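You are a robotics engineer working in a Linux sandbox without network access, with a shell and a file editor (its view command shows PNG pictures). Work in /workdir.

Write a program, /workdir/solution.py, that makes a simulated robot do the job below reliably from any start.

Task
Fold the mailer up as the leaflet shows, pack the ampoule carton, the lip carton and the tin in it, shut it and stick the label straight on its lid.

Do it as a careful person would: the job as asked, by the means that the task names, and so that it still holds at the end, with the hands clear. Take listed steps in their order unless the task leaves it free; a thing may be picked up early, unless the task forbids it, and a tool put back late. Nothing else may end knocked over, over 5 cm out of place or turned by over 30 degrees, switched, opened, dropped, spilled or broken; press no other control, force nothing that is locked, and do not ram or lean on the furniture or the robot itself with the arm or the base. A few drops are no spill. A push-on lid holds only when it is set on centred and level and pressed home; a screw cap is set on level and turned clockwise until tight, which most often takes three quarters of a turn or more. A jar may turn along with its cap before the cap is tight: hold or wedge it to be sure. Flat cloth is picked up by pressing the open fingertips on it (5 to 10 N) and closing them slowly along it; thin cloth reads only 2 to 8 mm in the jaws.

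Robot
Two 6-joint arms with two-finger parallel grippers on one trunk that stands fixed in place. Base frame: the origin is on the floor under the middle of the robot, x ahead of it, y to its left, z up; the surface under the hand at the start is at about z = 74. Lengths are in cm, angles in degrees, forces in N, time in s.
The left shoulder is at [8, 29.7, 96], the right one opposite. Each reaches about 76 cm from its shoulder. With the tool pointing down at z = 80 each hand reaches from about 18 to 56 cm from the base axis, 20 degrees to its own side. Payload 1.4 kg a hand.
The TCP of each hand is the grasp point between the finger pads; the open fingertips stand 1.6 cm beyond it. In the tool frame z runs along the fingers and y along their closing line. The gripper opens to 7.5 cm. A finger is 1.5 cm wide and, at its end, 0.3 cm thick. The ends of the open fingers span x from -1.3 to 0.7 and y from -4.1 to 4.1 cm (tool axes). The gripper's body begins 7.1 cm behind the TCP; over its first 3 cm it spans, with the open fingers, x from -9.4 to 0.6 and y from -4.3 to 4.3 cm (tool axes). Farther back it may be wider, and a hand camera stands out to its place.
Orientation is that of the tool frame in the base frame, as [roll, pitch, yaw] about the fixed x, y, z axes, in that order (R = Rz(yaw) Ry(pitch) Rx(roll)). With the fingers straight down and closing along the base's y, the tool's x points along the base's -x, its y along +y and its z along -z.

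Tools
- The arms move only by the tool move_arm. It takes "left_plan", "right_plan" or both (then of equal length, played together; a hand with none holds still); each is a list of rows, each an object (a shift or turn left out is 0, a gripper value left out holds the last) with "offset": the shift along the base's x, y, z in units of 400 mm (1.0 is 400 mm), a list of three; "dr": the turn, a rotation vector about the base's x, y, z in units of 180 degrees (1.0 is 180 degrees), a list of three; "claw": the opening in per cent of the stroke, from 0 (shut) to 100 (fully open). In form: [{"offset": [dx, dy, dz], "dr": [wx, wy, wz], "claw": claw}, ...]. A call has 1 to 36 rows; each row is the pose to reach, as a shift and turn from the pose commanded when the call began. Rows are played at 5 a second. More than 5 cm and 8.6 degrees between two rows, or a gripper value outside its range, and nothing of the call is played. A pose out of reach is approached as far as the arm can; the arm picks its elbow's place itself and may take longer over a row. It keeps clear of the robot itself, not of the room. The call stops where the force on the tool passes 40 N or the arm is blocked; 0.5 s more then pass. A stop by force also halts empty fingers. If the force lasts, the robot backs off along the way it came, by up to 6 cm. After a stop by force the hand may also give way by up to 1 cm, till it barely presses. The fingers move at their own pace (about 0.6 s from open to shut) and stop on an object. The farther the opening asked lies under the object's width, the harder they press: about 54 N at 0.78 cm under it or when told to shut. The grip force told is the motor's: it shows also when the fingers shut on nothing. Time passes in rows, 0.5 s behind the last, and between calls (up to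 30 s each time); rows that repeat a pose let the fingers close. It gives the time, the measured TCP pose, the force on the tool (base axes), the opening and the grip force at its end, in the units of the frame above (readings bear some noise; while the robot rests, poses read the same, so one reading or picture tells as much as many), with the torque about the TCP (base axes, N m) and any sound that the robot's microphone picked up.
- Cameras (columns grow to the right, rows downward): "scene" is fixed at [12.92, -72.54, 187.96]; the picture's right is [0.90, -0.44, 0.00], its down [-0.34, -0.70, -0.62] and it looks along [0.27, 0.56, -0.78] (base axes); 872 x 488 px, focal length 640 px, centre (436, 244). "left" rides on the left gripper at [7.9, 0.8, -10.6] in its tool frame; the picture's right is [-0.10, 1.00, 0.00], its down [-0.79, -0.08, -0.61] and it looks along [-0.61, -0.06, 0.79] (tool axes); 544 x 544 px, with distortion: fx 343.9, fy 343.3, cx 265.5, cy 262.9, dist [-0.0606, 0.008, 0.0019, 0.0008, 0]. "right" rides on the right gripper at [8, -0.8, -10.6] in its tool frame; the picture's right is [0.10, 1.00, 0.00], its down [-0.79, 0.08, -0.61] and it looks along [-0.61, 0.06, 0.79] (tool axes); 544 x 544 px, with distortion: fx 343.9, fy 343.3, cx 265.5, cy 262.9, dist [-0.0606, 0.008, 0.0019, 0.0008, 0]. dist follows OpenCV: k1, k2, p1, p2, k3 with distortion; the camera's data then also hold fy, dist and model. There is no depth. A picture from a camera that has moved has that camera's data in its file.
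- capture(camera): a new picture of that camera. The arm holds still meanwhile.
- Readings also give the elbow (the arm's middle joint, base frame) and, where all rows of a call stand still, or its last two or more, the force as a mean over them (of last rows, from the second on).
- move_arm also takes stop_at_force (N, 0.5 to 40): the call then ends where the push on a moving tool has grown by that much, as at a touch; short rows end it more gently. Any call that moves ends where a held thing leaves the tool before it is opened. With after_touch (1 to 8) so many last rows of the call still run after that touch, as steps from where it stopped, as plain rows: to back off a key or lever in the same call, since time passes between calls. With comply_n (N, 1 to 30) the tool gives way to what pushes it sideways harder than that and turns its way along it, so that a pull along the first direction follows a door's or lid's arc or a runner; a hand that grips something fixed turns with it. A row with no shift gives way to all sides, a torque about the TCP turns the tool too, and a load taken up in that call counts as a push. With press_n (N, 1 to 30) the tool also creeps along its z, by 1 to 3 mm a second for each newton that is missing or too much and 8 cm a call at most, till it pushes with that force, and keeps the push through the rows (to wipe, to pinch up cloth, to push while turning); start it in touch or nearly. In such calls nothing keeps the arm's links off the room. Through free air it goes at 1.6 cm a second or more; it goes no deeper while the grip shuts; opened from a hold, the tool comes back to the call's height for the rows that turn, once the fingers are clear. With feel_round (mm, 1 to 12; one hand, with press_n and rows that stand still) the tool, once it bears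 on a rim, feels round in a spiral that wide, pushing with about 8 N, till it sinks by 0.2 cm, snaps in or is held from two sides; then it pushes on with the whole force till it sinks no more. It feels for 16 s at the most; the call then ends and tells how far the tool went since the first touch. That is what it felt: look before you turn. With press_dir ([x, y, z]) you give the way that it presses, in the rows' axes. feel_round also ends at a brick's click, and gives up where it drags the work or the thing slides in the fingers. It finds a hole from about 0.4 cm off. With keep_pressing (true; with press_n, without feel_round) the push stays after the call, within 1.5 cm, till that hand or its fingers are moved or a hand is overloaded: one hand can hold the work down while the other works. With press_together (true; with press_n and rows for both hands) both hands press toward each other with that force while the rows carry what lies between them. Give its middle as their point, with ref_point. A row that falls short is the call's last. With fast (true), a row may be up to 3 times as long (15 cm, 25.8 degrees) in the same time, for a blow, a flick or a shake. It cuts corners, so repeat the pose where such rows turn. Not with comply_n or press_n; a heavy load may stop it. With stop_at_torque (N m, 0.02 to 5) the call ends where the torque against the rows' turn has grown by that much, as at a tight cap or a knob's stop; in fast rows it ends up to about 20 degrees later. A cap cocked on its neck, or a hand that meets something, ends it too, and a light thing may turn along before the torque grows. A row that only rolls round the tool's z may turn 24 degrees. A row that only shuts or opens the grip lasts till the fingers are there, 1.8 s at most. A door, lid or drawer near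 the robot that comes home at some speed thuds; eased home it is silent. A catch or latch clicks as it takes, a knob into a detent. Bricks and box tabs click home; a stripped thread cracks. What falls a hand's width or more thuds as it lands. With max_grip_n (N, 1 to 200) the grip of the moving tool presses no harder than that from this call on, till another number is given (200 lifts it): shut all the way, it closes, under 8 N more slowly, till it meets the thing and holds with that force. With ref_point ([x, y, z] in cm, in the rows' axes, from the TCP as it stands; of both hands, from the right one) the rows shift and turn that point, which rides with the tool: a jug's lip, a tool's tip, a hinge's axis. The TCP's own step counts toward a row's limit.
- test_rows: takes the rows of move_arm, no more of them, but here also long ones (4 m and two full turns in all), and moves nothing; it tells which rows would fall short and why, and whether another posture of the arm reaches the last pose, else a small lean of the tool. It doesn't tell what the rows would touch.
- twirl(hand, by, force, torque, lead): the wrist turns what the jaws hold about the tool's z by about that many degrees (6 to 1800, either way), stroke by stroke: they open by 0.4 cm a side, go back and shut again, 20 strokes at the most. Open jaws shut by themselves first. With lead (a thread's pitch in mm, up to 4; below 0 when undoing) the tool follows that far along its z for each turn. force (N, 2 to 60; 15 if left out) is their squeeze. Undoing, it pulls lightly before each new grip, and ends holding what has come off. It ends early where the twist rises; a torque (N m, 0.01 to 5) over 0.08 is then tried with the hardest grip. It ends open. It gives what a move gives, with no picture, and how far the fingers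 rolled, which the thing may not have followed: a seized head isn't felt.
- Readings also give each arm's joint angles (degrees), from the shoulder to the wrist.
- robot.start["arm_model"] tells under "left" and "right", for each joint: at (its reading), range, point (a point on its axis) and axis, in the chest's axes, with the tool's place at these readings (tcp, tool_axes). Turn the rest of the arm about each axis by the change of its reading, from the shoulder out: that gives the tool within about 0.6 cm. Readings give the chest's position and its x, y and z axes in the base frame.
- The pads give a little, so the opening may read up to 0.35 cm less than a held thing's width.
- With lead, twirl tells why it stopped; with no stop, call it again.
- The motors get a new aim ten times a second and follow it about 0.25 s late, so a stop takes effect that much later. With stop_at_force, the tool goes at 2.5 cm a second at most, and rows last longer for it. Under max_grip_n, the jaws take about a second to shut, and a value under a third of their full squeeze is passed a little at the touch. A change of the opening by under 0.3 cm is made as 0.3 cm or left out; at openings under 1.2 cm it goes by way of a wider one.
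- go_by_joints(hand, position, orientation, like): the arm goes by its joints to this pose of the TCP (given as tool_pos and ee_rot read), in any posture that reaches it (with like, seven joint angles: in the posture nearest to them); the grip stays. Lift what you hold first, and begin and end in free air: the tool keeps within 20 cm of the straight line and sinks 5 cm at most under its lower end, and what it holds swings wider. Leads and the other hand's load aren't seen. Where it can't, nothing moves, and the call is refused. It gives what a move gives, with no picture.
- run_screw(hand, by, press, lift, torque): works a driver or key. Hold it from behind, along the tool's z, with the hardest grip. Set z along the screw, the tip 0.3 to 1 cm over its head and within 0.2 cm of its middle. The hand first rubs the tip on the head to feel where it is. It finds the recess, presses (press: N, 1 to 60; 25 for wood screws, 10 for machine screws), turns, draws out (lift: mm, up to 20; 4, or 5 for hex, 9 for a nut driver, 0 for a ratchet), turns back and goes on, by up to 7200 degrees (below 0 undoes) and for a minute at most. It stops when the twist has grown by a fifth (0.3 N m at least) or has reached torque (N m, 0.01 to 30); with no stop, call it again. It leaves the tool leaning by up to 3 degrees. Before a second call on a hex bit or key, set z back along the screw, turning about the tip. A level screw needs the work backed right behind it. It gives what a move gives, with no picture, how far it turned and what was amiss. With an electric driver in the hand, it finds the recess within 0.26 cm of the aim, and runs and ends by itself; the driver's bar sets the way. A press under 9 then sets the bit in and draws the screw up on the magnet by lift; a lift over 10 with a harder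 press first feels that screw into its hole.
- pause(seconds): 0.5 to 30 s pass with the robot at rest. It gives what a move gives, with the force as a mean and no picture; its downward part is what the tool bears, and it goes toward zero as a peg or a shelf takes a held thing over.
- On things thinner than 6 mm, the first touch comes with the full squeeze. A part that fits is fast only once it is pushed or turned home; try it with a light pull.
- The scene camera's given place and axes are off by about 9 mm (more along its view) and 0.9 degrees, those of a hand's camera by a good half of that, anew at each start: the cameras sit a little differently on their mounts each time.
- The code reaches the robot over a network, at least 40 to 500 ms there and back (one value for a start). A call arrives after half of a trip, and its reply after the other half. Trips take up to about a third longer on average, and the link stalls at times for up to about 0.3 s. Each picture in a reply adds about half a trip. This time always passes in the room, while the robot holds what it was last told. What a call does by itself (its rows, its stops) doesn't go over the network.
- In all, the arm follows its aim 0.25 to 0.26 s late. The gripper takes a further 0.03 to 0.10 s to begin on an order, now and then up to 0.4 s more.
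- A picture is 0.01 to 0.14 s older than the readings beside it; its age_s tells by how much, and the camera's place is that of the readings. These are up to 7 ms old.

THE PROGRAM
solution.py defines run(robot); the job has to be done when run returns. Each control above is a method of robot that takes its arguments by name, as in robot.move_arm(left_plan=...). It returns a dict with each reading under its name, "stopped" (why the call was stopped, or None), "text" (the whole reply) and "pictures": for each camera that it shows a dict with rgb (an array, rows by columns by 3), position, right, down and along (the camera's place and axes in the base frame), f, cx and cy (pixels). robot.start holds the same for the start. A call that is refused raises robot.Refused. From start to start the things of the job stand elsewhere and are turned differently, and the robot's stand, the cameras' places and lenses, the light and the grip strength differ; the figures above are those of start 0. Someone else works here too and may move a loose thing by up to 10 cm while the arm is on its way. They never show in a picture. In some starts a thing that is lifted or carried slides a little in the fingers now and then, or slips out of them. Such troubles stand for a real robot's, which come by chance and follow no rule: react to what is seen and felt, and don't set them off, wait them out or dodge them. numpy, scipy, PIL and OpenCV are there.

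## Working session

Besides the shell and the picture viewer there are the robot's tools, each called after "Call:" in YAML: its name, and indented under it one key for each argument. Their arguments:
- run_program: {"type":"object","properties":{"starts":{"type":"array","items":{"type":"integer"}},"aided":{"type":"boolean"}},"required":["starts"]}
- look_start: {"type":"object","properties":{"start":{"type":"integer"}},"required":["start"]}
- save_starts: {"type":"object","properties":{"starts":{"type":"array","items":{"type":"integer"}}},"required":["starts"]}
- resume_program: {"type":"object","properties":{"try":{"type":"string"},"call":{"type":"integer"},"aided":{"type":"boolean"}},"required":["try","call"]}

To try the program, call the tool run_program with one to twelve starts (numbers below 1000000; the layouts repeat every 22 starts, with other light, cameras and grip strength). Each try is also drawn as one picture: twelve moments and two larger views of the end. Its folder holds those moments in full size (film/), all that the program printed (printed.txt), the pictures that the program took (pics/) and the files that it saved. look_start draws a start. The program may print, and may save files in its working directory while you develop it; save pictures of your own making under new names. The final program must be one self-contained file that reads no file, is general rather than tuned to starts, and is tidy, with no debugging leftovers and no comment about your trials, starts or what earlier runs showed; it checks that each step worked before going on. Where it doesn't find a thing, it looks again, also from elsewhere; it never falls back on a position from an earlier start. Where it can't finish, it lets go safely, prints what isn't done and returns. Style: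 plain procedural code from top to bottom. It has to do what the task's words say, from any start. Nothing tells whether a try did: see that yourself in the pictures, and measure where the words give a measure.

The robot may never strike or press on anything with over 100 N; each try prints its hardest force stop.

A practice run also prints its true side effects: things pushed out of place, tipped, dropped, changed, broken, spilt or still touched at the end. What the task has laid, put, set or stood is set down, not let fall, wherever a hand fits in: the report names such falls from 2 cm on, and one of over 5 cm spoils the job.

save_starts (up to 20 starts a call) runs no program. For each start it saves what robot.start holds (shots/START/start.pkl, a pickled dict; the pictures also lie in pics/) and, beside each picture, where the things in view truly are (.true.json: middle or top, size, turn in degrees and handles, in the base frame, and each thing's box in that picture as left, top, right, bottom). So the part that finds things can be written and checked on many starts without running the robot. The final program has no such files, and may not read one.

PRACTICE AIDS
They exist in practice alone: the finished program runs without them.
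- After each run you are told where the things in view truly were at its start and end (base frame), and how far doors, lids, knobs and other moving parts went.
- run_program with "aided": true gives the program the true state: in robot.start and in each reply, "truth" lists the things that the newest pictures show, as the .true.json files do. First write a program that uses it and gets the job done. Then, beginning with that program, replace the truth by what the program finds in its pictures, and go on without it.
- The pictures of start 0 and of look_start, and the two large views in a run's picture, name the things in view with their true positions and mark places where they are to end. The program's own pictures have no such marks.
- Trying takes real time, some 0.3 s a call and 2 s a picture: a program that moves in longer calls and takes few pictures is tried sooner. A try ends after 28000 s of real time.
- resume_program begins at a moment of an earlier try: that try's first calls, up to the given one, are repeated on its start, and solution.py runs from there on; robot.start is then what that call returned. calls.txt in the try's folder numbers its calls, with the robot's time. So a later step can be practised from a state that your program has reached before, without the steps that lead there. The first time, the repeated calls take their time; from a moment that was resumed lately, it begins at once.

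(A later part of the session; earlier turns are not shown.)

```bash
cd /workdir && cat src/40_fold.py src/42_slide.py
```

```text
# ---------------------------------------------------------------- laying the blank straight

BEST_X = 38.5
# Inner corners of the blank that face each other, with room for a fingertip of the left and of the right hand.
CORNER_PAIRS = np.array([np.multiply(pair, (side, 1, 1))[::order] for side, order in product((1, -1), (1, -1)) for pair in (
    [(15.7, -6.25, 0), (-15.7, 6.25, 0)], [(9.35, 23.45, 0), (-15.7, -6.25, 0)], [(9.35, 23.45, 0), (0, -12, 0)])])


def cramped(pose, room, us, vs):
    return max(room - room_at(placed(pose, [*product(us, vs, [0])])).min(), 0)


def far_off(pose, hand, place, most):
    return max(length((at(hand, (*place, 0), TOOL_DOWN, pose=pose).p - shoulder(hand))[:2]) - most, 0)


def too_near(pose, least, us, v):
    """By how much these places lie too near the robot's body."""
    return max(least - placed(pose, [(u, v, 0) for u in us])[:, 0].min(), 0)


def askew(pose):
    return 0.5 * abs(pose[0] - BEST_X) + 0.15 * abs(pose[1]) + 0.15 * abs(pose[2] + 90)


# Costs for a pose of the mailer that leaves too little room for a piece of work, or puts it out of reach.

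def unfit_for_front_wall(pose):
    """The blank lies either with room for a finger before the wall, or with the wall over the table's edge."""
    x = max(S.edge + (8.5 if S.edge >= 29.5 else 15.5), BEST_X)
    return (3 * max(abs(pose[0] - x) - 0.3, 0) + 0.7 * max(abs(wrap(pose[2] + 90)) - 1, 0) + far_off(pose, 'left', (4, 4), 49)
            + far_off(pose, 'right', (0, -8), 45) + 2 * max(2 - room_at(placed(pose, BLANK_OUTLINE)).min(), 0))


def unfit_for_front_ears(pose):
    return 3 * too_near(pose, 31, (-EAR_U, EAR_U), -6) + 2 * cramped(pose, 2, (-16, 16, 22), (-11, -6))


def unfit_for_back_ears(pose):
    return (3 * cramped(pose, 3, (-17, 18, 24), (5, 12))
            + sum(2 * far_off(pose, hand, (16, 8.5), 50) + 2 * far_off(pose, hand, (4, 4), 53) for hand in HANDS))


def unfit_for_left_wall(pose):
    return (3 * cramped(pose, 5, [-FLAP_U], (-3, 0, 3)) + 3 * far_off(pose, 'right', (EAR_U, 10.5), 46.5)
            + 2 * far_off(pose, 'left', (3, 0), 52) + 3 * too_near(pose, 36.5, (-26, -FLOOR_U), 0))


def unfit_for_right_wall(pose):
    return (3 * cramped(pose, 4, (26, 31, 36), (-5, 0, 5, 9)) + 2 * far_off(pose, 'left', (3, 0), 47)
            + 2 * far_off(pose, 'right', (FLOOR_U, 3), 50) + 3 * too_near(pose, 36.5, (-FLOOR_U, 26), 0))


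def unfit_for_lid(pose):
    return (3 * cramped(pose, 3, (22, 28), (0, 6, 12)) + 3 * too_near(pose, 37.5, (-FLOOR_U, FLOOR_U), 0) + 0.3 * max(abs(pose[2] + 90) - 5, 0)
            + sum(2 * far_off(pose, hand, (2, 6), 50) for hand in HANDS))


def next_pose(goal):
    """Where the next drag should take the blank: nearer to the goal, clear of the other things, on the table."""
    turn = wrap(goal[2] - S.mailer[2])
    if abs(turn) <= 50:
        return np.r_[goal[:2], S.mailer[2] + turn]
    turn /= np.ceil(abs(turn) / 48)

    def cost(pose):
        total = 0.2 * length(pose[:2] - goal[:2]) + 0.1 * awkwardness(drag_tracks(CORNER_PAIRS, pose)).min()
        for share in (0.35, 0.7, 1):
            points = placed(S.mailer + share * (pose - S.mailer), BLANK_OUTLINE)
            total += max(1.5 - room_at(points).min(), 0) + max(S.edge - 9 - points[:, 0].min(), 0) + max(11 - points[:, 0].min(), 0)
        return total
    shifts = np.arange(-10, 10.1, 1.25)
    return min((np.array([goal[0] + dx, goal[1] + dy, S.mailer[2] + turn]) for dx, dy in product(shifts, shifts)), key=cost)


def drag_tracks(pairs, target):
    """The ways of these pairs of corners over the table, by step, pair and hand."""
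    return np.array([placed(pose, pairs) for pose in np.linspace(S.mailer, target, 6)])


def awkwardness(tracks):
    reach = np.maximum(length(tracks[..., :2] - [(37, 14), (37, -14)]) - 5, 0) ** 2 / 10
    off_table = np.maximum(max(S.edge + 2.5, 23.5) - tracks[..., 0], 0)
    blocked = np.maximum(4 - room_at(tracks.reshape(-1, 3)), 0).reshape(reach.shape)
    blocked = blocked + 0.5 * np.maximum(17 - length(tracks[..., :2] - S.places['feeder'][:2]), 0)
    crossed = np.maximum(12 - (tracks[..., 0, 1] - tracks[..., 1, 1]), 0)
    return (reach + 9 * off_table + 3 * blocked).max(0).sum(1) + 3 * crossed.max(0)


def drag_ways(hand, pair, target, lean, forward, yaw):
    """A shut finger comes down beside the blank, slides into its corner and takes that along, pushing toward the other hand."""
    R, k = tool(lean, forward, yaw), HANDS.index(hand)
    tracks, mirrored = drag_tracks(pair, target), about(Z, -90) * (OUTWARD[hand], 1, 0)
    first, last = (placed(pose, pair[k] + 1.1 * np.sign(pair[k])) for pose in (S.mailer, target))
    ahead, across = np.gradient(tracks[:, k], axis=0) @ mirrored, (tracks[:, 1 - k] - tracks[:, k]) @ mirrored
    squeezes = 4.5 * across / length(across)[:, None] - 4 * Z
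    pushes = squeezes + 2 * ahead / np.maximum(length(ahead), 0.15)[:, None]
    steps = [(first, 9, 0 * Z), (first, 1.5, 0 * Z), (first, 0, 0 * Z), (first, 0, -4 * Z), (tracks[0, k], 0, squeezes[0]),
             *((p, 0, push) for p, push in zip(tracks[:, k], pushes)), (tracks[-1, k], 0, squeezes[-1]), (last, 0.2, 0 * Z), (last, 1, 0 * Z)]
    return [at(hand, (0, 0, dip(R) + z), R, push=push, pose=(*p[:2], -90)) for p, z, push in steps]


def drag(target):
    """The hands take the flat blank between two of its inner corners and slide it to the target pose.

    They go a little farther than that, for the play that the fingers have in the corners.
    """
    pair = CORNER_PAIRS[awkwardness(drag_tracks(CORNER_PAIRS, target)).argmin()]
    target = target + (target - S.mailer) / max(length(placed(target, pair) - placed(S.mailer, pair)).mean(), 0.5)
    postures, other = {}, None
    for hand in HANDS:
        postures[hand] = choose(hand, lambda **posture: drag_ways(hand, pair, target, **posture), obstacles(), other,
                                lean=(5, 12, -3, 20), forward=(5, 12, -3, 20, -10, 28), yaw=(0, 20, 40, 70))
        other = swept(hand, drag_ways(hand, pair, target, **postures[hand]))
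    arrive({hand: drag_ways(hand, pair, target, **postures[hand])[0] for hand in HANDS})
    for hand in HANDS:
        look(hand)
    plans = {hand: drag_ways(hand, pair, target, **postures[hand]) for hand in HANDS}
    together({hand: ways[:2] for hand, ways in plans.items()}, 3, settle=0)
    together({hand: ways[2:4] for hand, ways in plans.items()}, 0.6, settle=0)
    if move({hand: ways[4:] for hand, ways in plans.items()}, 1.0, settle=0):
        S.mailer = target
    together({hand: [shifted(S.aim[hand], 9 * Z)] for hand in HANDS}, 3, settle=0)


def lay_straight():
    poses = [np.array([x, y, -90]) for x, y in product(np.arange(36, 50, 0.5), np.arange(-22, 22, 1.0))]
    goal = min(poses, key=lambda pose: unfit_for_front_wall(pose) + 0.3 * (unfit_for_back_ears(pose) + unfit_for_left_wall(pose) + askew(pose)))
    for tries in range(9):
        if unfit_for_front_wall(S.mailer) < unfit_for_front_wall(goal) + 2.5 + 0.5 * tries:
            return
        drag(next_pose(goal))
        if not find_mailer([picture(hand) for hand in HANDS]) and not find_mailer(look_from(LOOKOUTS[1:2])):
            raise Failed('the blank was lost from sight')
    raise Failed('the blank could not be laid straight')


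# ---------------------------------------------------------------- creasing flaps that lie on the table

def hold_down(hand, places, avoid, sweeps=(), push=(0, 0, -25)):
    """Presses the mailer on the table with the shut fingers, out of the way of the other hand's waypoints."""
    def make(place, lean, forward, turn):
        R = tool(lean, forward, *turn)
        return [at(hand, (*place, z + CARD + dip(R)), R, push=share * np.array(push)) for z, share in ((9, 0), (1.8, 0), (-0.1, 0), (-0.1, 1))]
    chosen = choose(hand, make, obstacles(sweeps=sweeps), swept(OTHER[hand], avoid), place=places, lean=(20, 30, 10, 40, 48),
                    forward=(10, 0, 20, -10, -20), turn=((0, 0), (0, 45), (0, 90), (0, 20), (-25, 0), (25, 0), (25, 90), (-50, 0)))
    arrive({hand: make(**chosen)[0], OTHER[hand]: avoid[0]})
    look(hand)
    ways = make(**chosen)
    stroke(hand, ways[:2], cm=3, settle=0)
    stroke(hand, ways[2:], cm=0.7)


def let_go(hand):
    here = S.aim[hand]
    stroke(hand, [shifted(here, 0.3 * Z), shifted(here, 8.5 * Z)], cm=2.5, settle=0)


# The height of an edge that a finger can get under.
RAISED = 1.3
# A flap that lies on the table: a point of its hinge, the way it runs from there and how far.
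Flap = namedtuple('Flap', 'hinge runs span')


def round_hinge(flap, angle, radius, behind=0.45, lowest=0.5):
    """The place just behind the flap's outer face at this angle and distance from its hinge."""
    c, s = cos_sin(angle)
    place = flap.hinge + flap.runs * (radius * c + behind * s)
    return place + Z * max(CARD / 2 + radius * s - behind * c, lowest)


def leaning(flap, R, lean):
    return about(np.cross(flap.runs, Z), -lean) @ R


def pry_ways(hand, flap, R, floor=0.0, edge=0.0):
    """The upright finger meets the table beside the flap, pushes on its edge and lifts it by friction."""
    def beside(out, z, inward=0, down=0):
        return at(hand, flap.hinge + flap.runs * (flap.span + 0.3 + out) + z * Z, R, push=-inward * flap.runs - down * Z)
    lift = []
    for angle in np.linspace(0, 48, 4):
        c, s = cos_sin(angle)
        lift.append(at(hand, flap.hinge + flap.runs * (0.3 + edge + flap.span * c) + Z * (floor + 0.3 + flap.span * s), R,
                       push=-7.5 * (c * flap.runs + 0.3 * s * Z)))
    return SimpleNamespace(over=[beside(1.3, 9), beside(1.3, 3)], touch=[beside(1.3, dip(R)), beside(1.3, dip(R) - 0.1, down=6)],
                           push=[beside(1.3, floor, 2, 4), beside(0, floor, 10, 4), beside(0, floor, 7.5, 3)], lift=lift,
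                           leave=[beside(0.5, 0.75 * flap.span + 0.5), beside(1.8, 0.6 * flap.span)])


def joined(parts):
    return [way for ways in vars(parts).values() for way in ways]


def pry(hand, flap, R):
    ways = pry_ways(hand, flap, R)
    stroke(hand, ways.over[1:] + ways.touch, cm=0.8)
    floor = tip_on_mailer(hand)[2]
    stroke(hand, pry_ways(hand, flap, R, floor).push, cm=0.6)
    edge = np.clip((tip_on_mailer(hand) - flap.hinge) @ flap.runs - flap.span - 0.3, -0.8, 0.8)
    DRY or log('floor %.2f edge %.2f' % (floor, edge))
    ways = pry_ways(hand, flap, R, floor, edge)
    stroke(hand, ways.lift, cm=1.6, settle=0)
    stroke(hand, ways.leave + ways.over[1:], cm=2)


def pry_up(hand, name, flap, postures, hold_places, then=(), sweeps=()):
    """Lifts a flap's edge off the table while the other hand holds the blank down, clear also of the waypoints that follow."""
    R = choose(hand, lambda R: joined(pry_ways(hand, flap, R)), obstacles(without=[name]), None, R=postures)['R']
    hold_down(OTHER[hand], hold_places, [*joined(pry_ways(hand, flap, R)), *then], sweeps)
    stroke(hand, pry_ways(hand, flap, R).over, cm=3)
    look(hand, spread=STILL)
    for _ in range(5):
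        if edge_height(name) < RAISED:
            pry(hand, flap, R)
            look(hand, {name: (S.folds[name], 16)})
    if edge_height(name) < RAISED:
        raise Failed(f'the {name} did not come off the table')


def scoop_ways(hand, flap, R, leans):
    """The leaning finger gets under the raised edge and carries the flap round its hinge until it lies flat."""
    def way(angle, distance, push=(0, 0, 0)):
        tilted = leaning(flap, R, np.interp(angle, (0, 70), leans))
        return at(hand, round_hinge(flap, angle, distance, lowest=dip(tilted) + 0.15), tilted, push=push)
    span, radius = flap.span, 3.5
    return SimpleNamespace(
        enter=[way(30, span + 3), way(0, span + 1.5), way(0, span - 0.6), way(20, span - 0.9), way(40, span - 1.4)],
        carry=[way(angle, radius) for angle in np.linspace(60, 172, 8)] + [way(175, radius, -4 * Z)],
        leave=[way(150, radius), way(120, radius), way(95, radius + 0.5), way(72, span + 0.5), way(62, span + 4)])


# Ways to pry up the front wall: the push, and the hand's lean, yaw and forward tilt at first, in between and for the lift.
ROCKING = (8.5, (-3, 14, 8), (28, 14, 8), (28, -4, 20))
WIDE_ROCKING = (9, (-3, 24, 3), (30, 24, 3), (30, -4, 20))
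RUBBING = (11, (0, 0, 2), (8, 0, 2), (8, 0, 2))


def front_wall_pry_ways(u, manner=ROCKING, floor=0.0, edge=0.0):
    """The pad of one open finger meets the wall's edge. Rocked on its corner, the finger becomes a ramp under that edge."""
    def way(radius, z, inward, down, posture, gap=6):
        lean, yaw, forward = posture
        R = about(Z, -yaw) @ about(X, forward) @ tool(lean, spin=90)
        place = (u + 0.55 * (1 - cos_sin(lean)[0]), -FLOOR_V - radius, z + 0.5 * abs(R[2, 0]))
        return at('right', place, R, gap, inward * Y - down * Z, finger=-Y)
    push, first, rocked, ramp = manner
    lift = [way(edge + WALL * c - 0.1, floor - 0.7 + WALL * s, push * (1 - 0.45 * s), -2 * s, ramp, 6 - 3 * s)
            for c, s in map(cos_sin, range(14, 71, 14))]
    return SimpleNamespace(
        over=[way(8.2, 9, 0, 0, rocked), way(8.2, 3, 0, 0, rocked), way(8.2, 1.2, 0, 0, first)], touch=[way(8.2, 0.1, 0, 0, first), way(8.2, 0, 0, 6, first)],
        push=[way(8.2, floor, 2, 4, first), way(6.9, floor, push + 1, 4, first), way(6.9, floor, push, 4, first)],
        rock=[way(WALL + edge, floor, push, 3, posture) for posture in (rocked, ramp)], lift=lift,
        leave=[way(5, 7, 0, 0, ramp, 3.2), way(8.2, 9, 0, 0, rocked)])


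def pry_front_wall(u, manner):
    ways = front_wall_pry_ways(u, manner)
    stroke('right', ways.over, cm=3, settle=0)
    stroke('right', ways.touch, cm=0.7)
    floor = tip_on_mailer('right')[2] - ways.touch[1].p[2] + TABLE
    stroke('right', front_wall_pry_ways(u, manner, floor).push, cm=0.6)
    edge = np.clip((S.aim['right'].p - as_true('right', reading('right')).p) @ about(Z, S.mailer[2])[:, 1], -0.8, 0.8)
    DRY or log('floor %.2f edge %.2f' % (floor, edge))
    ways = front_wall_pry_ways(u, manner, floor, edge)
    stroke('right', ways.rock, settle=0)
    stroke('right', ways.lift, settle=0)
    stroke('right', ways.leave, cm=2)


def front_wall_fold_ways(u, lean, forward):
    """The shut fingers carry the raised wall over until it nearly lies on the floor, so that it springs back to upright."""
    def way(angle, radius=5.0, force=0.0):
        c, s = cos_sin(angle)
        place = round_hinge(Flap(np.array([u, -FLOOR_V, 0]), -Y, WALL), angle, radius)
        return at('right', place, tool(lean, np.interp(radius, (5, 8), (28, forward)), spin=90), push=force * (s * Y + c * Z))
    return SimpleNamespace(enter=[way(50, 12), way(20, 8.5), way(15, 6.5), way(40, 5.8, 3)],
                           carry=[way(angle, force=angle / 20) for angle in (60, 80, 100, 120, 140, 158, 171)] + [way(171, force=13)],
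                           leave=[way(171, force=6), way(150, force=4), way(120, force=2), way(95), way(80), way(70, 8), way(70, 11)])


def fold_front_wall():
    """The fingers keep beside the wall's notch, and the left hand holds the floor about in line with their push."""
    parts = S.unsure = ['front wall', 'left front ear', 'right front ear']
    if S.folds['front wall'] < 14:
        lay_straight()
    u = min((2.4, -2.4, -4, -6), key=lambda u: abs(placed(S.mailer, (u, 0, 0))[1]))
    chosen = choose('right', lambda **choice: joined(front_wall_fold_ways(**choice)), obstacles(without=parts), None,
                    u=(u + 4.5 if u > -3 else -3.6,), lean=(28, 20), forward=(18, 10, 3))
    path = joined(front_wall_pry_ways(u)) + joined(front_wall_fold_ways(**chosen))
    hold_down('left', [(-u + side, v) for side, v in ((0, 3.8), (1.2, 4.7), (2.4, 4.7))], path, [{'front wall': 90}], (0, -4, -22))
    look('right')
    for manner in (ROCKING, WIDE_ROCKING, RUBBING, ROCKING, RUBBING):
        if S.folds['front wall'] < 14 and abs(wrap(S.mailer[2] + 90)) < 15:
            pry_front_wall(u, manner)
            look('right', {'front wall': (S.folds['front wall'], 15, 33)})
    if S.folds['front wall'] < 14:
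        raise Failed('the front wall did not come off the table')
    ways = front_wall_fold_ways(**chosen)
    stroke('right', ways.enter[:2], cm=2.5, settle=0)
    stroke('right', ways.enter[2:] + ways.carry, settle=4)
    stroke('right', ways.leave, cm=1.6)
    look('right', {'front wall': (60, 88), 'left front ear': (-38,), 'right front ear': (-38,)})
    let_go('left')


# ---------------------------------------------------------------- holding and sliding the mailer by its walls

def latched(hand):
    """A side wall stays upright only when its tabs are in."""
    return S.folds[hand + ' outer wall'] > 75


def side_of(hand):
    return [f'{hand} {name}' for name in ('outer wall', 'wall top', 'inner wall', 'front ear', 'back ear')]


def pinch(hand, name, force=200):
    grip(hand, 0, force, wait=0.2)
    if reading(hand).gap < 0.1:
        raise Failed(f'the {hand} hand missed the {name}')


def release(hand, gap=3, back=7):
    stroke(hand, [shifted(S.aim[hand], 0)], settle=0)
    grip(hand, gap)
    stroke(hand, [shifted(S.aim[hand], back * Z)], cm=2.5, settle=0)


def hold_front_wall(hand, avoid):
    """Takes the front wall from above, sets it a little short of upright and presses it on the table."""
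    def make(u, lean):
        R = about(X, 4) @ tool(lean, spin=90)
        return [at(hand, (u, -FLOOR_V - 0.25, z), R, gap, (0, 0, -down))
                for z, gap, down in ((10, 4, 0), (7, 4, 0), (4.5, 3, 0), (4.5, 0, 0), (4.5, 0, 14))]
    chosen = choose(hand, make, obstacles(without=['front wall']), swept(OTHER[hand], avoid), u=(3.5, 5, 6.2), lean=(15, 25, 35))
    arrive({hand: make(**chosen)[0], OTHER[hand]: avoid[0]})
    look(hand)
    ways = make(**chosen)
    stroke(hand, ways[:3], cm=2.5)
    pinch(hand, 'front wall')
    stroke(hand, ways[4:])


def hold_side_wall(hand, avoid):
    """Pinches a finished side wall from above and presses it on the table."""
    def make(forward, lean):
        return [at(hand, (FLOOR_U - 0.35, -0.5, z), tool(lean, forward), gap, (0, 0, -down))
                for z, gap, down in ((10.5, 3.4, 0), (7.5, 3.4, 0), (2.8, 3.4, 0), (2.8, 0, 0), (2.8, 0, 10))]
    chosen = choose(hand, make, obstacles(without=side_of(hand)), swept(OTHER[hand], avoid), forward=(28, 24, 20, 34), lean=(0, 5))
    arrive({hand: make(**chosen)[0], OTHER[hand]: avoid[0]})
    look(hand)
    ways = make(**chosen)
    stroke(hand, ways[:3], cm=2)
    pinch(hand, 'side wall')
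    stroke(hand, ways[4:])


def slide_box(target):
    """Slides the mailer toward the target pose by a wall that stands."""
    hand = 'left' if target[1] + S.mailer[1] > 0 or latched('left') and not latched('right') else 'right'
    (hold_side_wall if latched(hand) else hold_front_wall)(hand, [parked(OTHER[hand], S.aim[OTHER[hand]].gap)])
    held, turn = S.aim[hand], np.clip(wrap(target[2] - S.mailer[2]), -30, 30)
    target, place = np.r_[target[:2], S.mailer[2] + turn], (held.p - placed(S.mailer, np.zeros(3))) @ about(Z, S.mailer[2])
    stroke(hand, [held._replace(push=-2 * Z), Way(placed(target, place), about(Z, turn) @ held.R, -2 * Z, 0)])
    S.mailer = target
    release(hand)
    look(hand)


def make_room(unfit, *later):
    """Unless it lies well enough, slides the mailer to where it suits the next work and, if that can be, the later work."""
    frames = panel_frames(S.folds)
    outline = np.vstack([along_outline(panel.outline, 3) @ frames[name][0][:, :2].T + frames[name][1] for name, panel in PANELS.items()])
    poses = np.array([*product(np.arange(BEST_X - 2, BEST_X + 6), np.arange(-21, 25, 1.5), (-110, -100, -90, -80, -70))])

    def cost(pose):
        return (unfit(pose) + 3 * max(1.5 - room_at(placed(pose, outline)).min(), 0) + 0.5 * max(abs(wrap(pose[2] + 90)) - 20, 0)
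                + 4 * too_near(pose, S.edge + 2, (-FLOOR_U, FLOOR_U), -FLOOR_V))
    for bearable in (3, 6):
        if cost(S.mailer) > bearable:
            best = min(poses, key=lambda pose: cost(pose) + 0.4 * sum(other(pose) for other in later) + askew(pose))
            if cost(S.mailer) > cost(best) + bearable:
                slide_box(best)
```

```bash
cd /workdir && cat src/44_ears.py src/45_walls.py src/50_pack.py
```

```text
# ---------------------------------------------------------------- folding flaps that stand

def lead_round(hand, ways):
    """Goes through waypoints whose push is a mere direction, with the force that the crease is felt to need.

    The hand that holds the mailer pushes against it.
    """
    holder, force = S.aim[OTHER[hand]], 0.0
    for way in ways:
        push = force * way.push
        together({hand: [way._replace(push=push)], OTHER[hand]: [holder._replace(push=holder.push - 0.8 * push * (1, 1, 0))]}, 1.5)
        force = np.clip(felt(hand) @ way.push, 0, 11)


def pinch_fold_ways(hand, hinge, runs, toward, R, radius, start, flat=True):
    """One open finger leads a standing flap round its hinge; both may then press it flat on the panel it hangs on."""
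    def way(angle, push=0.0, behind=0.5, room=1.0):
        c, s = cos_sin(angle)
        height = radius * s - behind * c
        gap = (max(height, 0.6) if angle < 90 else height) + room
        return at(hand, hinge + runs * (radius * c + behind * s) + toward * height, R, gap, push * (toward * c - runs * s), toward)

    def off(near):
        return shifted(near, -6.5 * near.R[:, 2])
    first = min(start, 20) - 20
    entry = way(first, behind=1.3, room=2.2)
    parts = SimpleNamespace(enter=[off(entry), entry], carry=[way(angle, 1) for angle in (*np.linspace(first + 30, 90, 7), 105, 120)])
    if flat:
        parts.carry.append(way(135, 1))
        parts.close = [way(145, room=0.15)]
        parts.shut = [at(hand, hinge - 0.75 * radius * runs + 0.15 * toward, R)]
        parts.leave = [way(150, room=0.3), way(130), way(110), way(90, behind=1.0), off(way(90, behind=1.0))]
    else:
        parts.close = [way(100)]
        parts.leave = [way(80), way(55, behind=1.0), off(way(55, behind=1.0))]
    return parts


def pinch_fold(hand, ways, pressed=0.0):
    holder = S.aim[OTHER[hand]]
    stroke(hand, ways.enter, cm=2.5, settle=0)
    lead_round(hand, ways.carry)
    together({hand: ways.close, OTHER[hand]: [holder]})
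    if pressed:
        stroke(hand, ways.shut, settle=round(5 * pressed), max_grip_n=40)


def fold_front_ear(hand):
    make_room(unfit_for_front_ears, unfit_for_back_ears, unfit_for_left_wall)
    name = hand + ' front ear'

    def make(lean, forward):
        hinge = np.array([EAR_U + 0.3, -FLOOR_V - 0.15, 2.6])
        return pinch_fold_ways(hand, hinge, X, Y, tool(lean, forward, spin=90), 3.6, min(S.folds[name], -20))
    chosen = choose(hand, lambda **choice: joined(make(**choice)), obstacles(without=[name, 'front wall']), None,
                    lean=(28, 20, 12), forward=(6, 0))
    S.unsure = [name, 'front wall']
    hold_front_wall(OTHER[hand], joined(make(**chosen)))
    look(hand)
    ways = make(**chosen)
    pinch_fold(hand, ways, pressed=1.0)
    stroke(hand, ways.leave, max_grip_n=200)
    look(hand, {name: (-30, 10, 50, 92)})
    release(OTHER[hand])


def fold_back_ear(hand):
    """The ear is folded flat on the lying back wall, so that it springs back to upright."""
    make_room(unfit_for_back_ears, unfit_for_left_wall)
    name, flap = hand + ' back ear', Flap(np.array([EAR_U, 8.5, 0]), X, 5.1)
    postures = [tool(0, forward, yaw) for yaw in (0, 15, 25) for forward in (8, 15, 22)]
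    chosen = choose(hand, lambda **choice: joined(scoop_ways(hand, flap, **choice)), obstacles(without=[name]), None,
                    R=postures, leans=[(45, 45), (35, 40), (25, 35)])
    S.unsure = [name]
    pry_up(hand, name, flap, postures, [(3, 4), (5, 3.5)], joined(scoop_ways(hand, flap, **chosen)), [{name: 90}, {name: 130}])
    ways = scoop_ways(hand, flap, **chosen)
    stroke(hand, ways.enter[:1], cm=3, settle=0)
    stroke(hand, ways.enter[1:] + ways.carry, settle=8)
    stroke(hand, ways.leave, cm=1.8)
    look(hand, {name: (20, 55, 96)})
    let_go(OTHER[hand])


# ---------------------------------------------------------------- the back wall and the double side walls

def back_wall_ways(hand, start, end):
    """The fingers take the standing back ear from above and turn with it round the back wall's hinge."""
    def way(angle, gap=0.0, back_off=0.0):
        R = tool(0, max(angle - start, 2 * back_off))
        pinch = np.array([EAR_U + 0.2, FLOOR_V, CARD / 2]) + about(X, angle) @ (0, 4.9, 2.9)
        return at(hand, pinch + (1.2 - back_off) * R[:, 2], R, gap)
    return SimpleNamespace(take=[way(start, 4, 7), way(start, 4, 4), way(start, 4)],
                           carry=[way(angle) for angle in np.linspace(start, end, 9)],
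                           back=[way(angle) for angle in np.linspace(end, 0.5 * (end - 5), 4)],
                           leave=[way(0.5 * (end - 5), 4), way(0.5 * (end - 5), 4, 7)])


def raise_back_wall(hand):
    """Raises the back wall in two goes, as the wrist cannot turn far enough in one, and keeps hold of it."""
    path = joined(back_wall_ways(hand, S.folds['back wall'], 63)) + joined(back_wall_ways(hand, 27, 86))
    hold_down(OTHER[hand], [(3, -1), (5, -1), (1, -1)], path, [{'back wall': angle} for angle in (30, 60, 75, 88)], (0, 0, -8))
    for end in (63, 86)[int(S.folds['back wall'] > 18):]:
        stroke(hand, back_wall_ways(hand, S.folds['back wall'], end).take[:1], cm=2.5)
        look(hand, {'back wall': (S.folds['back wall'],)}, STILL)
        ways = back_wall_ways(hand, S.folds['back wall'], end)
        stroke(hand, ways.take, cm=2)
        pinch(hand, 'back ear', 40)
        stroke(hand, ways.carry, degrees=5)
        if end < 80:
            stroke(hand, ways.back)
            grip(hand, 4)
            stroke(hand, ways.leave, cm=2.5)
        S.folds['back wall'] = end if end > 80 else 26
    let_go(OTHER[hand])


def lift_side_flap(hand):
    S.unsure = side_of(hand)[:3]
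    postures = [tool(0, forward, yaw) for yaw in (0, 15) for forward in (5, 12, 18)]
    pry_up(hand, hand + ' inner wall', Flap(np.array([17.5, 0, 0]), X, FLAP_U - 17.5), postures, [(3, 0), (5, 0), (1, 0)])
    stroke(hand, [shifted(S.aim[hand], 5 * Z)], cm=2.5, settle=0)
    let_go(OTHER[hand])


# The hand that rolls a side wall keeps at this place along it, with its fingers tilted forward, clear of the lid's wing.
ROLL_V, ROLL_TILT = 3.2, 45


def roll_ways(hand, tilt):
    """The shut fingers raise the side flap; then one holds the outer wall while the other leads the inner wall down."""
    flap = Flap(np.array([FLOOR_U, ROLL_V, 0]), X, FLAP_U - FLOOR_U)

    def behind(angle, radius, lean, gap):
        R = tool(lean, np.interp(angle, (25, 72), (tilt, ROLL_TILT)))
        return at(hand, round_hinge(flap, angle, radius, lowest=0.65), R, gap, finger=Z)

    def astride(outer, inner):
        across = np.array(inner) - outer
        R = tool(np.degrees(np.arctan2(across[1], -across[0])), ROLL_TILT)
        return at(hand, ((outer[0] + inner[0]) / 2, ROLL_V, (outer[1] + inner[1]) / 2), R, length(across))
    return SimpleNamespace(
        enter=[behind(25, 18, 45, 0), behind(0, 16, 45, 0), behind(0, 12, 45, 0)],
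        carry=[behind(20, 11.3, 50, 0), behind(40, 10.8, 58, 2.5), behind(55, 10.6, 62, 5), behind(72, 10.6, 62, 7.3),
               behind(88, 10.6, 62, 7.3), astride((10.5, 3.6), (7.2, 10.2))],
        roll=[astride((10.45, 3.6), (6.1, 8.8)), astride((10.45, 3.6), (5.7, 7.1)), astride((10.45, 3.6), (6, 5.4)),
              astride((10.45, 3.4), (6.8, 3.7)), seating_way(hand, 3.4), seating_way(hand, 1.5)])


def seating_way(hand, gap, down=0):
    """The fingers lie astride the double wall, so low down that the palm comes onto its top."""
    return at(hand, (FLOOR_U + 0.1 - max(gap, 0.9) / 2, ROLL_V, 1.4 if down else 2), tool(0, ROLL_TILT), gap, (0, 0, -down))


def plan_roll(hand, other):
    return choose(hand, lambda tilt: joined(roll_ways(hand, tilt)), obstacles(without=side_of(hand)), other, tilt=(28, 24, 20, 15))['tilt']


def roll_side(hand, tilt):
    """The palm presses on the rolled wall while the fingers, squeezing lightly, bring its tabs over the floor's slots."""
    parts = side_of(hand)
    S.unsure = parts[:3] + ['back wall', 'right back ear'] * (hand == 'left')
    travel(hand, roll_ways(hand, tilt).enter[0])
    look(hand)
    ways, clicks = roll_ways(hand, tilt), S.clicks
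    stroke(hand, ways.enter, cm=1.8)
    stroke(hand, ways.carry + ways.roll)
    S.folds.update(zip(parts, (48, 35, 55)))
    S.bears_at[hand] = PALM
    for gap, down in ((0, 0), (1.4, 0), (0.92, 0), (0.92, 21), (0.5, 21), (1.4, 21), (0.92, 27), (0.5, 27), (1.4, 27), (0, 8), (1.4, 27)):
        if S.clicks == clicks:
            stroke(hand, [seating_way(hand, gap, down)], cm=0.7, settle=2)
    stroke(hand, [seating_way(hand, 1.4, 5)])
    S.bears_at[hand] = 0
    if S.clicks == clicks:
        raise Failed(f'the tabs of the {hand} wall did not click home')
    S.folds.update(zip(parts, (90, 90, 90, 90, 90)))
    S.unsure = []


def build_left_wall():
    """The right hand holds the back wall up by its ear until the left side wall holds it."""
    make_room(unfit_for_left_wall)
    if edge_height('left inner wall') < RAISED:
        lift_side_flap('left')
    S.unsure = ['back wall', 'right back ear']
    raise_back_wall('right')
    stroke('right', [S.aim['right']._replace(push=-9 * Z)])
    roll_side('left', plan_roll('left', standing('right')))
    stroke('right', [shifted(S.aim['right'], 0)])
    grip('right', 3)
    here = S.aim['right']
    stroke('right', [shifted(here, 3 * Z - 4 * here.R[:, 2]), shifted(here, 8 * Z - 6 * here.R[:, 2])], cm=2)
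    release('left', back=8)
    look('right', {'back wall': (87,), 'right back ear': (90,)})


def build_right_wall():
    make_room(unfit_for_right_wall, unfit_for_lid)
    if edge_height('right inner wall') < RAISED:
        lift_side_flap('right')
    tilt = plan_roll('right', None)
    hold_side_wall('left', joined(roll_ways('right', tilt)))
    roll_side('right', tilt)
    release('left')
    release('right', back=8)
    look('right')


def fold_next():
    """Takes the next step of folding the box. Tells whether there was one left."""
    ears = [(hand, end) for end in ('front', 'back') for hand in HANDS[::-1] if S.folds[f'{hand} {end} ear'] < 68 and not latched('left')]
    if S.folds['front wall'] < 74:
        fold_front_wall()
    elif ears:
        (fold_front_ear if ears[0][1] == 'front' else fold_back_ear)(ears[0][0])
    elif not latched('left'):
        build_left_wall()
    elif not latched('right'):
        build_right_wall()
    else:
        return False
    return True


# ---------------------------------------------------------------- packing

STACK_V = 0.7


def stack_height():
    return CARD + sum(GOODS[name][2] for name in S.packed)


def inside_by(name, pose):
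    """By how much one of the goods keeps within the room that the lid's flaps leave in the box."""
    u, v, _ = ((placed(pose, body_of(name, 0)) - placed(S.mailer, np.zeros(3))) @ about(Z, S.mailer[2])).T
    return min(8.6 - abs(u).max(), v.min() + 4.4, 5.9 - v.max())


def sighting(views, name):
    """Where these views show one of the goods, in the box or outside it: its pose and the height of its underside; or None."""
    for bottom in (stack_height(), TRAY_FLOOR):
        pose = find_good(views, name, bottom)
        if pose is not None and (inside_by(name, pose) > -3) == (bottom != TRAY_FLOOR):
            return pose, bottom
    return None


def search_for(name):
    seen = sighting(S.views, name)
    if not seen:
        arrive({'left': at('left', (4, -1, 17), tool(12, 0, 0, 90), FULL_GAP), 'right': parked('right', FULL_GAP)})
        seen = sighting([look('left')], name) or sighting(look_from(LOOKOUTS + FURTHER_LOOKOUTS), name)
    if not seen:
        raise Failed(f'the {name} is not to be seen')
    return seen


def on_thing(hand, pose, bottom, hold, tilt, gap, up=0.0, down=0.0):
    """A waypoint with the fingers across a thing's width. The hold is the hand's lean and its place along the thing."""
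    R = about(X, tilt) @ tool(hold[0], spin=90)
    place = (hold[1], -0.6 * up * np.tan(np.radians(tilt)), bottom + 0.3 + dip(R) + 2.4 * abs(R[2, 1]) + up)
    return at(hand, place, R, gap, (0, 0, -down), pose=pose)


def taking_ways(hand, name, pose, bottom, hold, turn, tilt):
    wide = min(GOODS[name][1] + 1.8, FULL_GAP)
    return [on_thing(hand, pose + (0, 0, turn), bottom, hold, tilt, gap, up)
            for gap, up in ((wide, 8), (wide, 2.2), (wide, 0), (0, 0), (0, 8.5))]


def laying_ways(hand, name, hold, turn, tilt):
    width, level = GOODS[name][1], stack_height()
    pose = np.array([*placed(S.mailer, (0, STACK_V, 0))[:2], S.mailer[2] + turn])
    return [on_thing(hand, pose, level, hold, tilt, gap, up, down) for gap, up, down in
            ((width, 9 - level, 0), (width, 1.2, 0), (width, -0.15, 2), (width + 0.8, 0, 0), (width + 0.8, 9.5 - level, 0))]


def plan_laying(hand, name, hold):
    """The least trouble that laying a thing in the box can be with this hold, and the turn and tilt for that."""
    long, wide = GOODS[name][:2]
    turns = (0, -10, 10, 180, 170, 190) if long > wide else (90, 270, 0, 180, 45, 315)
    cloud, other = obstacles(without=['clutter']), swept(OTHER[hand], [parked(OTHER[hand], FULL_GAP)])
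    return min((trouble(hand, laying_ways(hand, name, hold, turn, tilt), cloud, other) + 0.2 * abs(tilt) + 0.03 * abs(wrap(turn, 90)), turn, tilt)
               for turn, tilt in product(turns, (0, 6, -6, 12, -12)))


def plan_taking(name, pose, bottom):
    """The hand, the hold, and the turn and tilt for taking a thing, that are the least trouble from here into the box."""
    long, wide = GOODS[name][:2]
    cloud, options = obstacles(without=['clutter']), []
    for hand, hold in product(HANDS, product((25, 35, 45, 15, 0), {0, 0.33 * (long - wide)})):
        if hand == 'left' or min(options)[0] > 25:
            take = min((trouble(hand, taking_ways(hand, name, pose, bottom, hold, turn, tilt), cloud, None) + 0.6 * abs(tilt), turn, tilt)
                       for turn, tilt in product(range(0, 360, 180 if long > wide else 30), (0, 7, -7)))
            if take[0] < 1000:
                take = (take[0] + plan_laying(hand, name, hold)[0] + 0.5 * hold[1] + 0.02 * abs(hold[0] - 25), *take[1:])
            options.append((take[0], hand, hold, *take[1:]))
    if min(options)[0] >= 1000:
        raise Failed(f'the {name} is out of reach')
    return min(options)[1:]


def take_good(name, pose, bottom):
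    """Looks at the thing again from right above it, as it may have been moved, and picks it up."""
    long, wide = GOODS[name][:2]
    for _ in range(3):
        hand, hold, turn, tilt = plan_taking(name, pose, bottom)
        arrive({hand: taking_ways(hand, name, pose, bottom, hold, turn, tilt)[0], OTHER[hand]: parked(OTHER[hand], FULL_GAP)})
        seen = sighting([picture(hand)], name)
        if not seen:
            raise Failed(f'the {name} is no longer where it was')
        change, bottom = np.r_[seen[0][:2] - pose[:2], wrap(seen[0][2] - pose[2], 180) * (long > wide)], seen[1]
        pose = pose + change
        if (abs(change) < (2, 2, 8)).all():
            break
    ways = taking_ways(hand, name, pose, bottom, hold, turn, tilt)
    stroke(hand, ways[:2], cm=2.5, settle=0)
    stroke(hand, ways[2:3], cm=0.8)
    grip(hand, 0, force=22, wait=0.6)
    if abs(reading(hand).gap - wide) > 0.7:
        raise Failed(f'the {hand} hand missed the {name}')
    S.held[hand] = hold
    S.load[hand] = np.c_[np.outer(np.linspace(-1, 1, 3) * (long - wide) / 2 - hold[1], about(Y, hold[0])[:, 0]), np.full(3, wide / 2)]
    stroke(hand, ways[4:], cm=2, carrying=True)


def lay_good(hand, name):
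    hold = S.held[hand]
    turn, tilt = plan_laying(hand, name, hold)[1:]
    travel(hand, laying_ways(hand, name, hold, turn, tilt)[0]._replace(gap=0), carrying=True)
    look(hand)
    ways = laying_ways(hand, name, hold, turn, tilt)
    stroke(hand, [way._replace(gap=0) for way in ways[:2]], cm=2, carrying=True)
    stroke(hand, [ways[2]._replace(gap=0)], cm=0.5, settle=2, carrying=True)
    forget_load(hand)
    grip(hand, ways[3].gap)
    stroke(hand, ways[3:], cm=2)
    return look(hand)


def pack_next():
    """Lays the next of the goods on the stack in the box. Tells whether there was one left."""
    if len(S.packed) == len(GOODS):
        return False
    name = list(GOODS)[len(S.packed)]
    if not S.held:
        seen = search_for(name)
        if inside_by(name, seen[0]) > 0:
            S.packed.append(name)
            return True
        make_room(unfit_for_lid)
        take_good(name, *seen)
    seen = sighting([lay_good(next(iter(S.held)), name)], name)
    if not seen or inside_by(name, seen[0]) < 0:
        raise Failed(f'the {name} is not seen to lie well in the box')
    S.packed.append(name)
    return True
```

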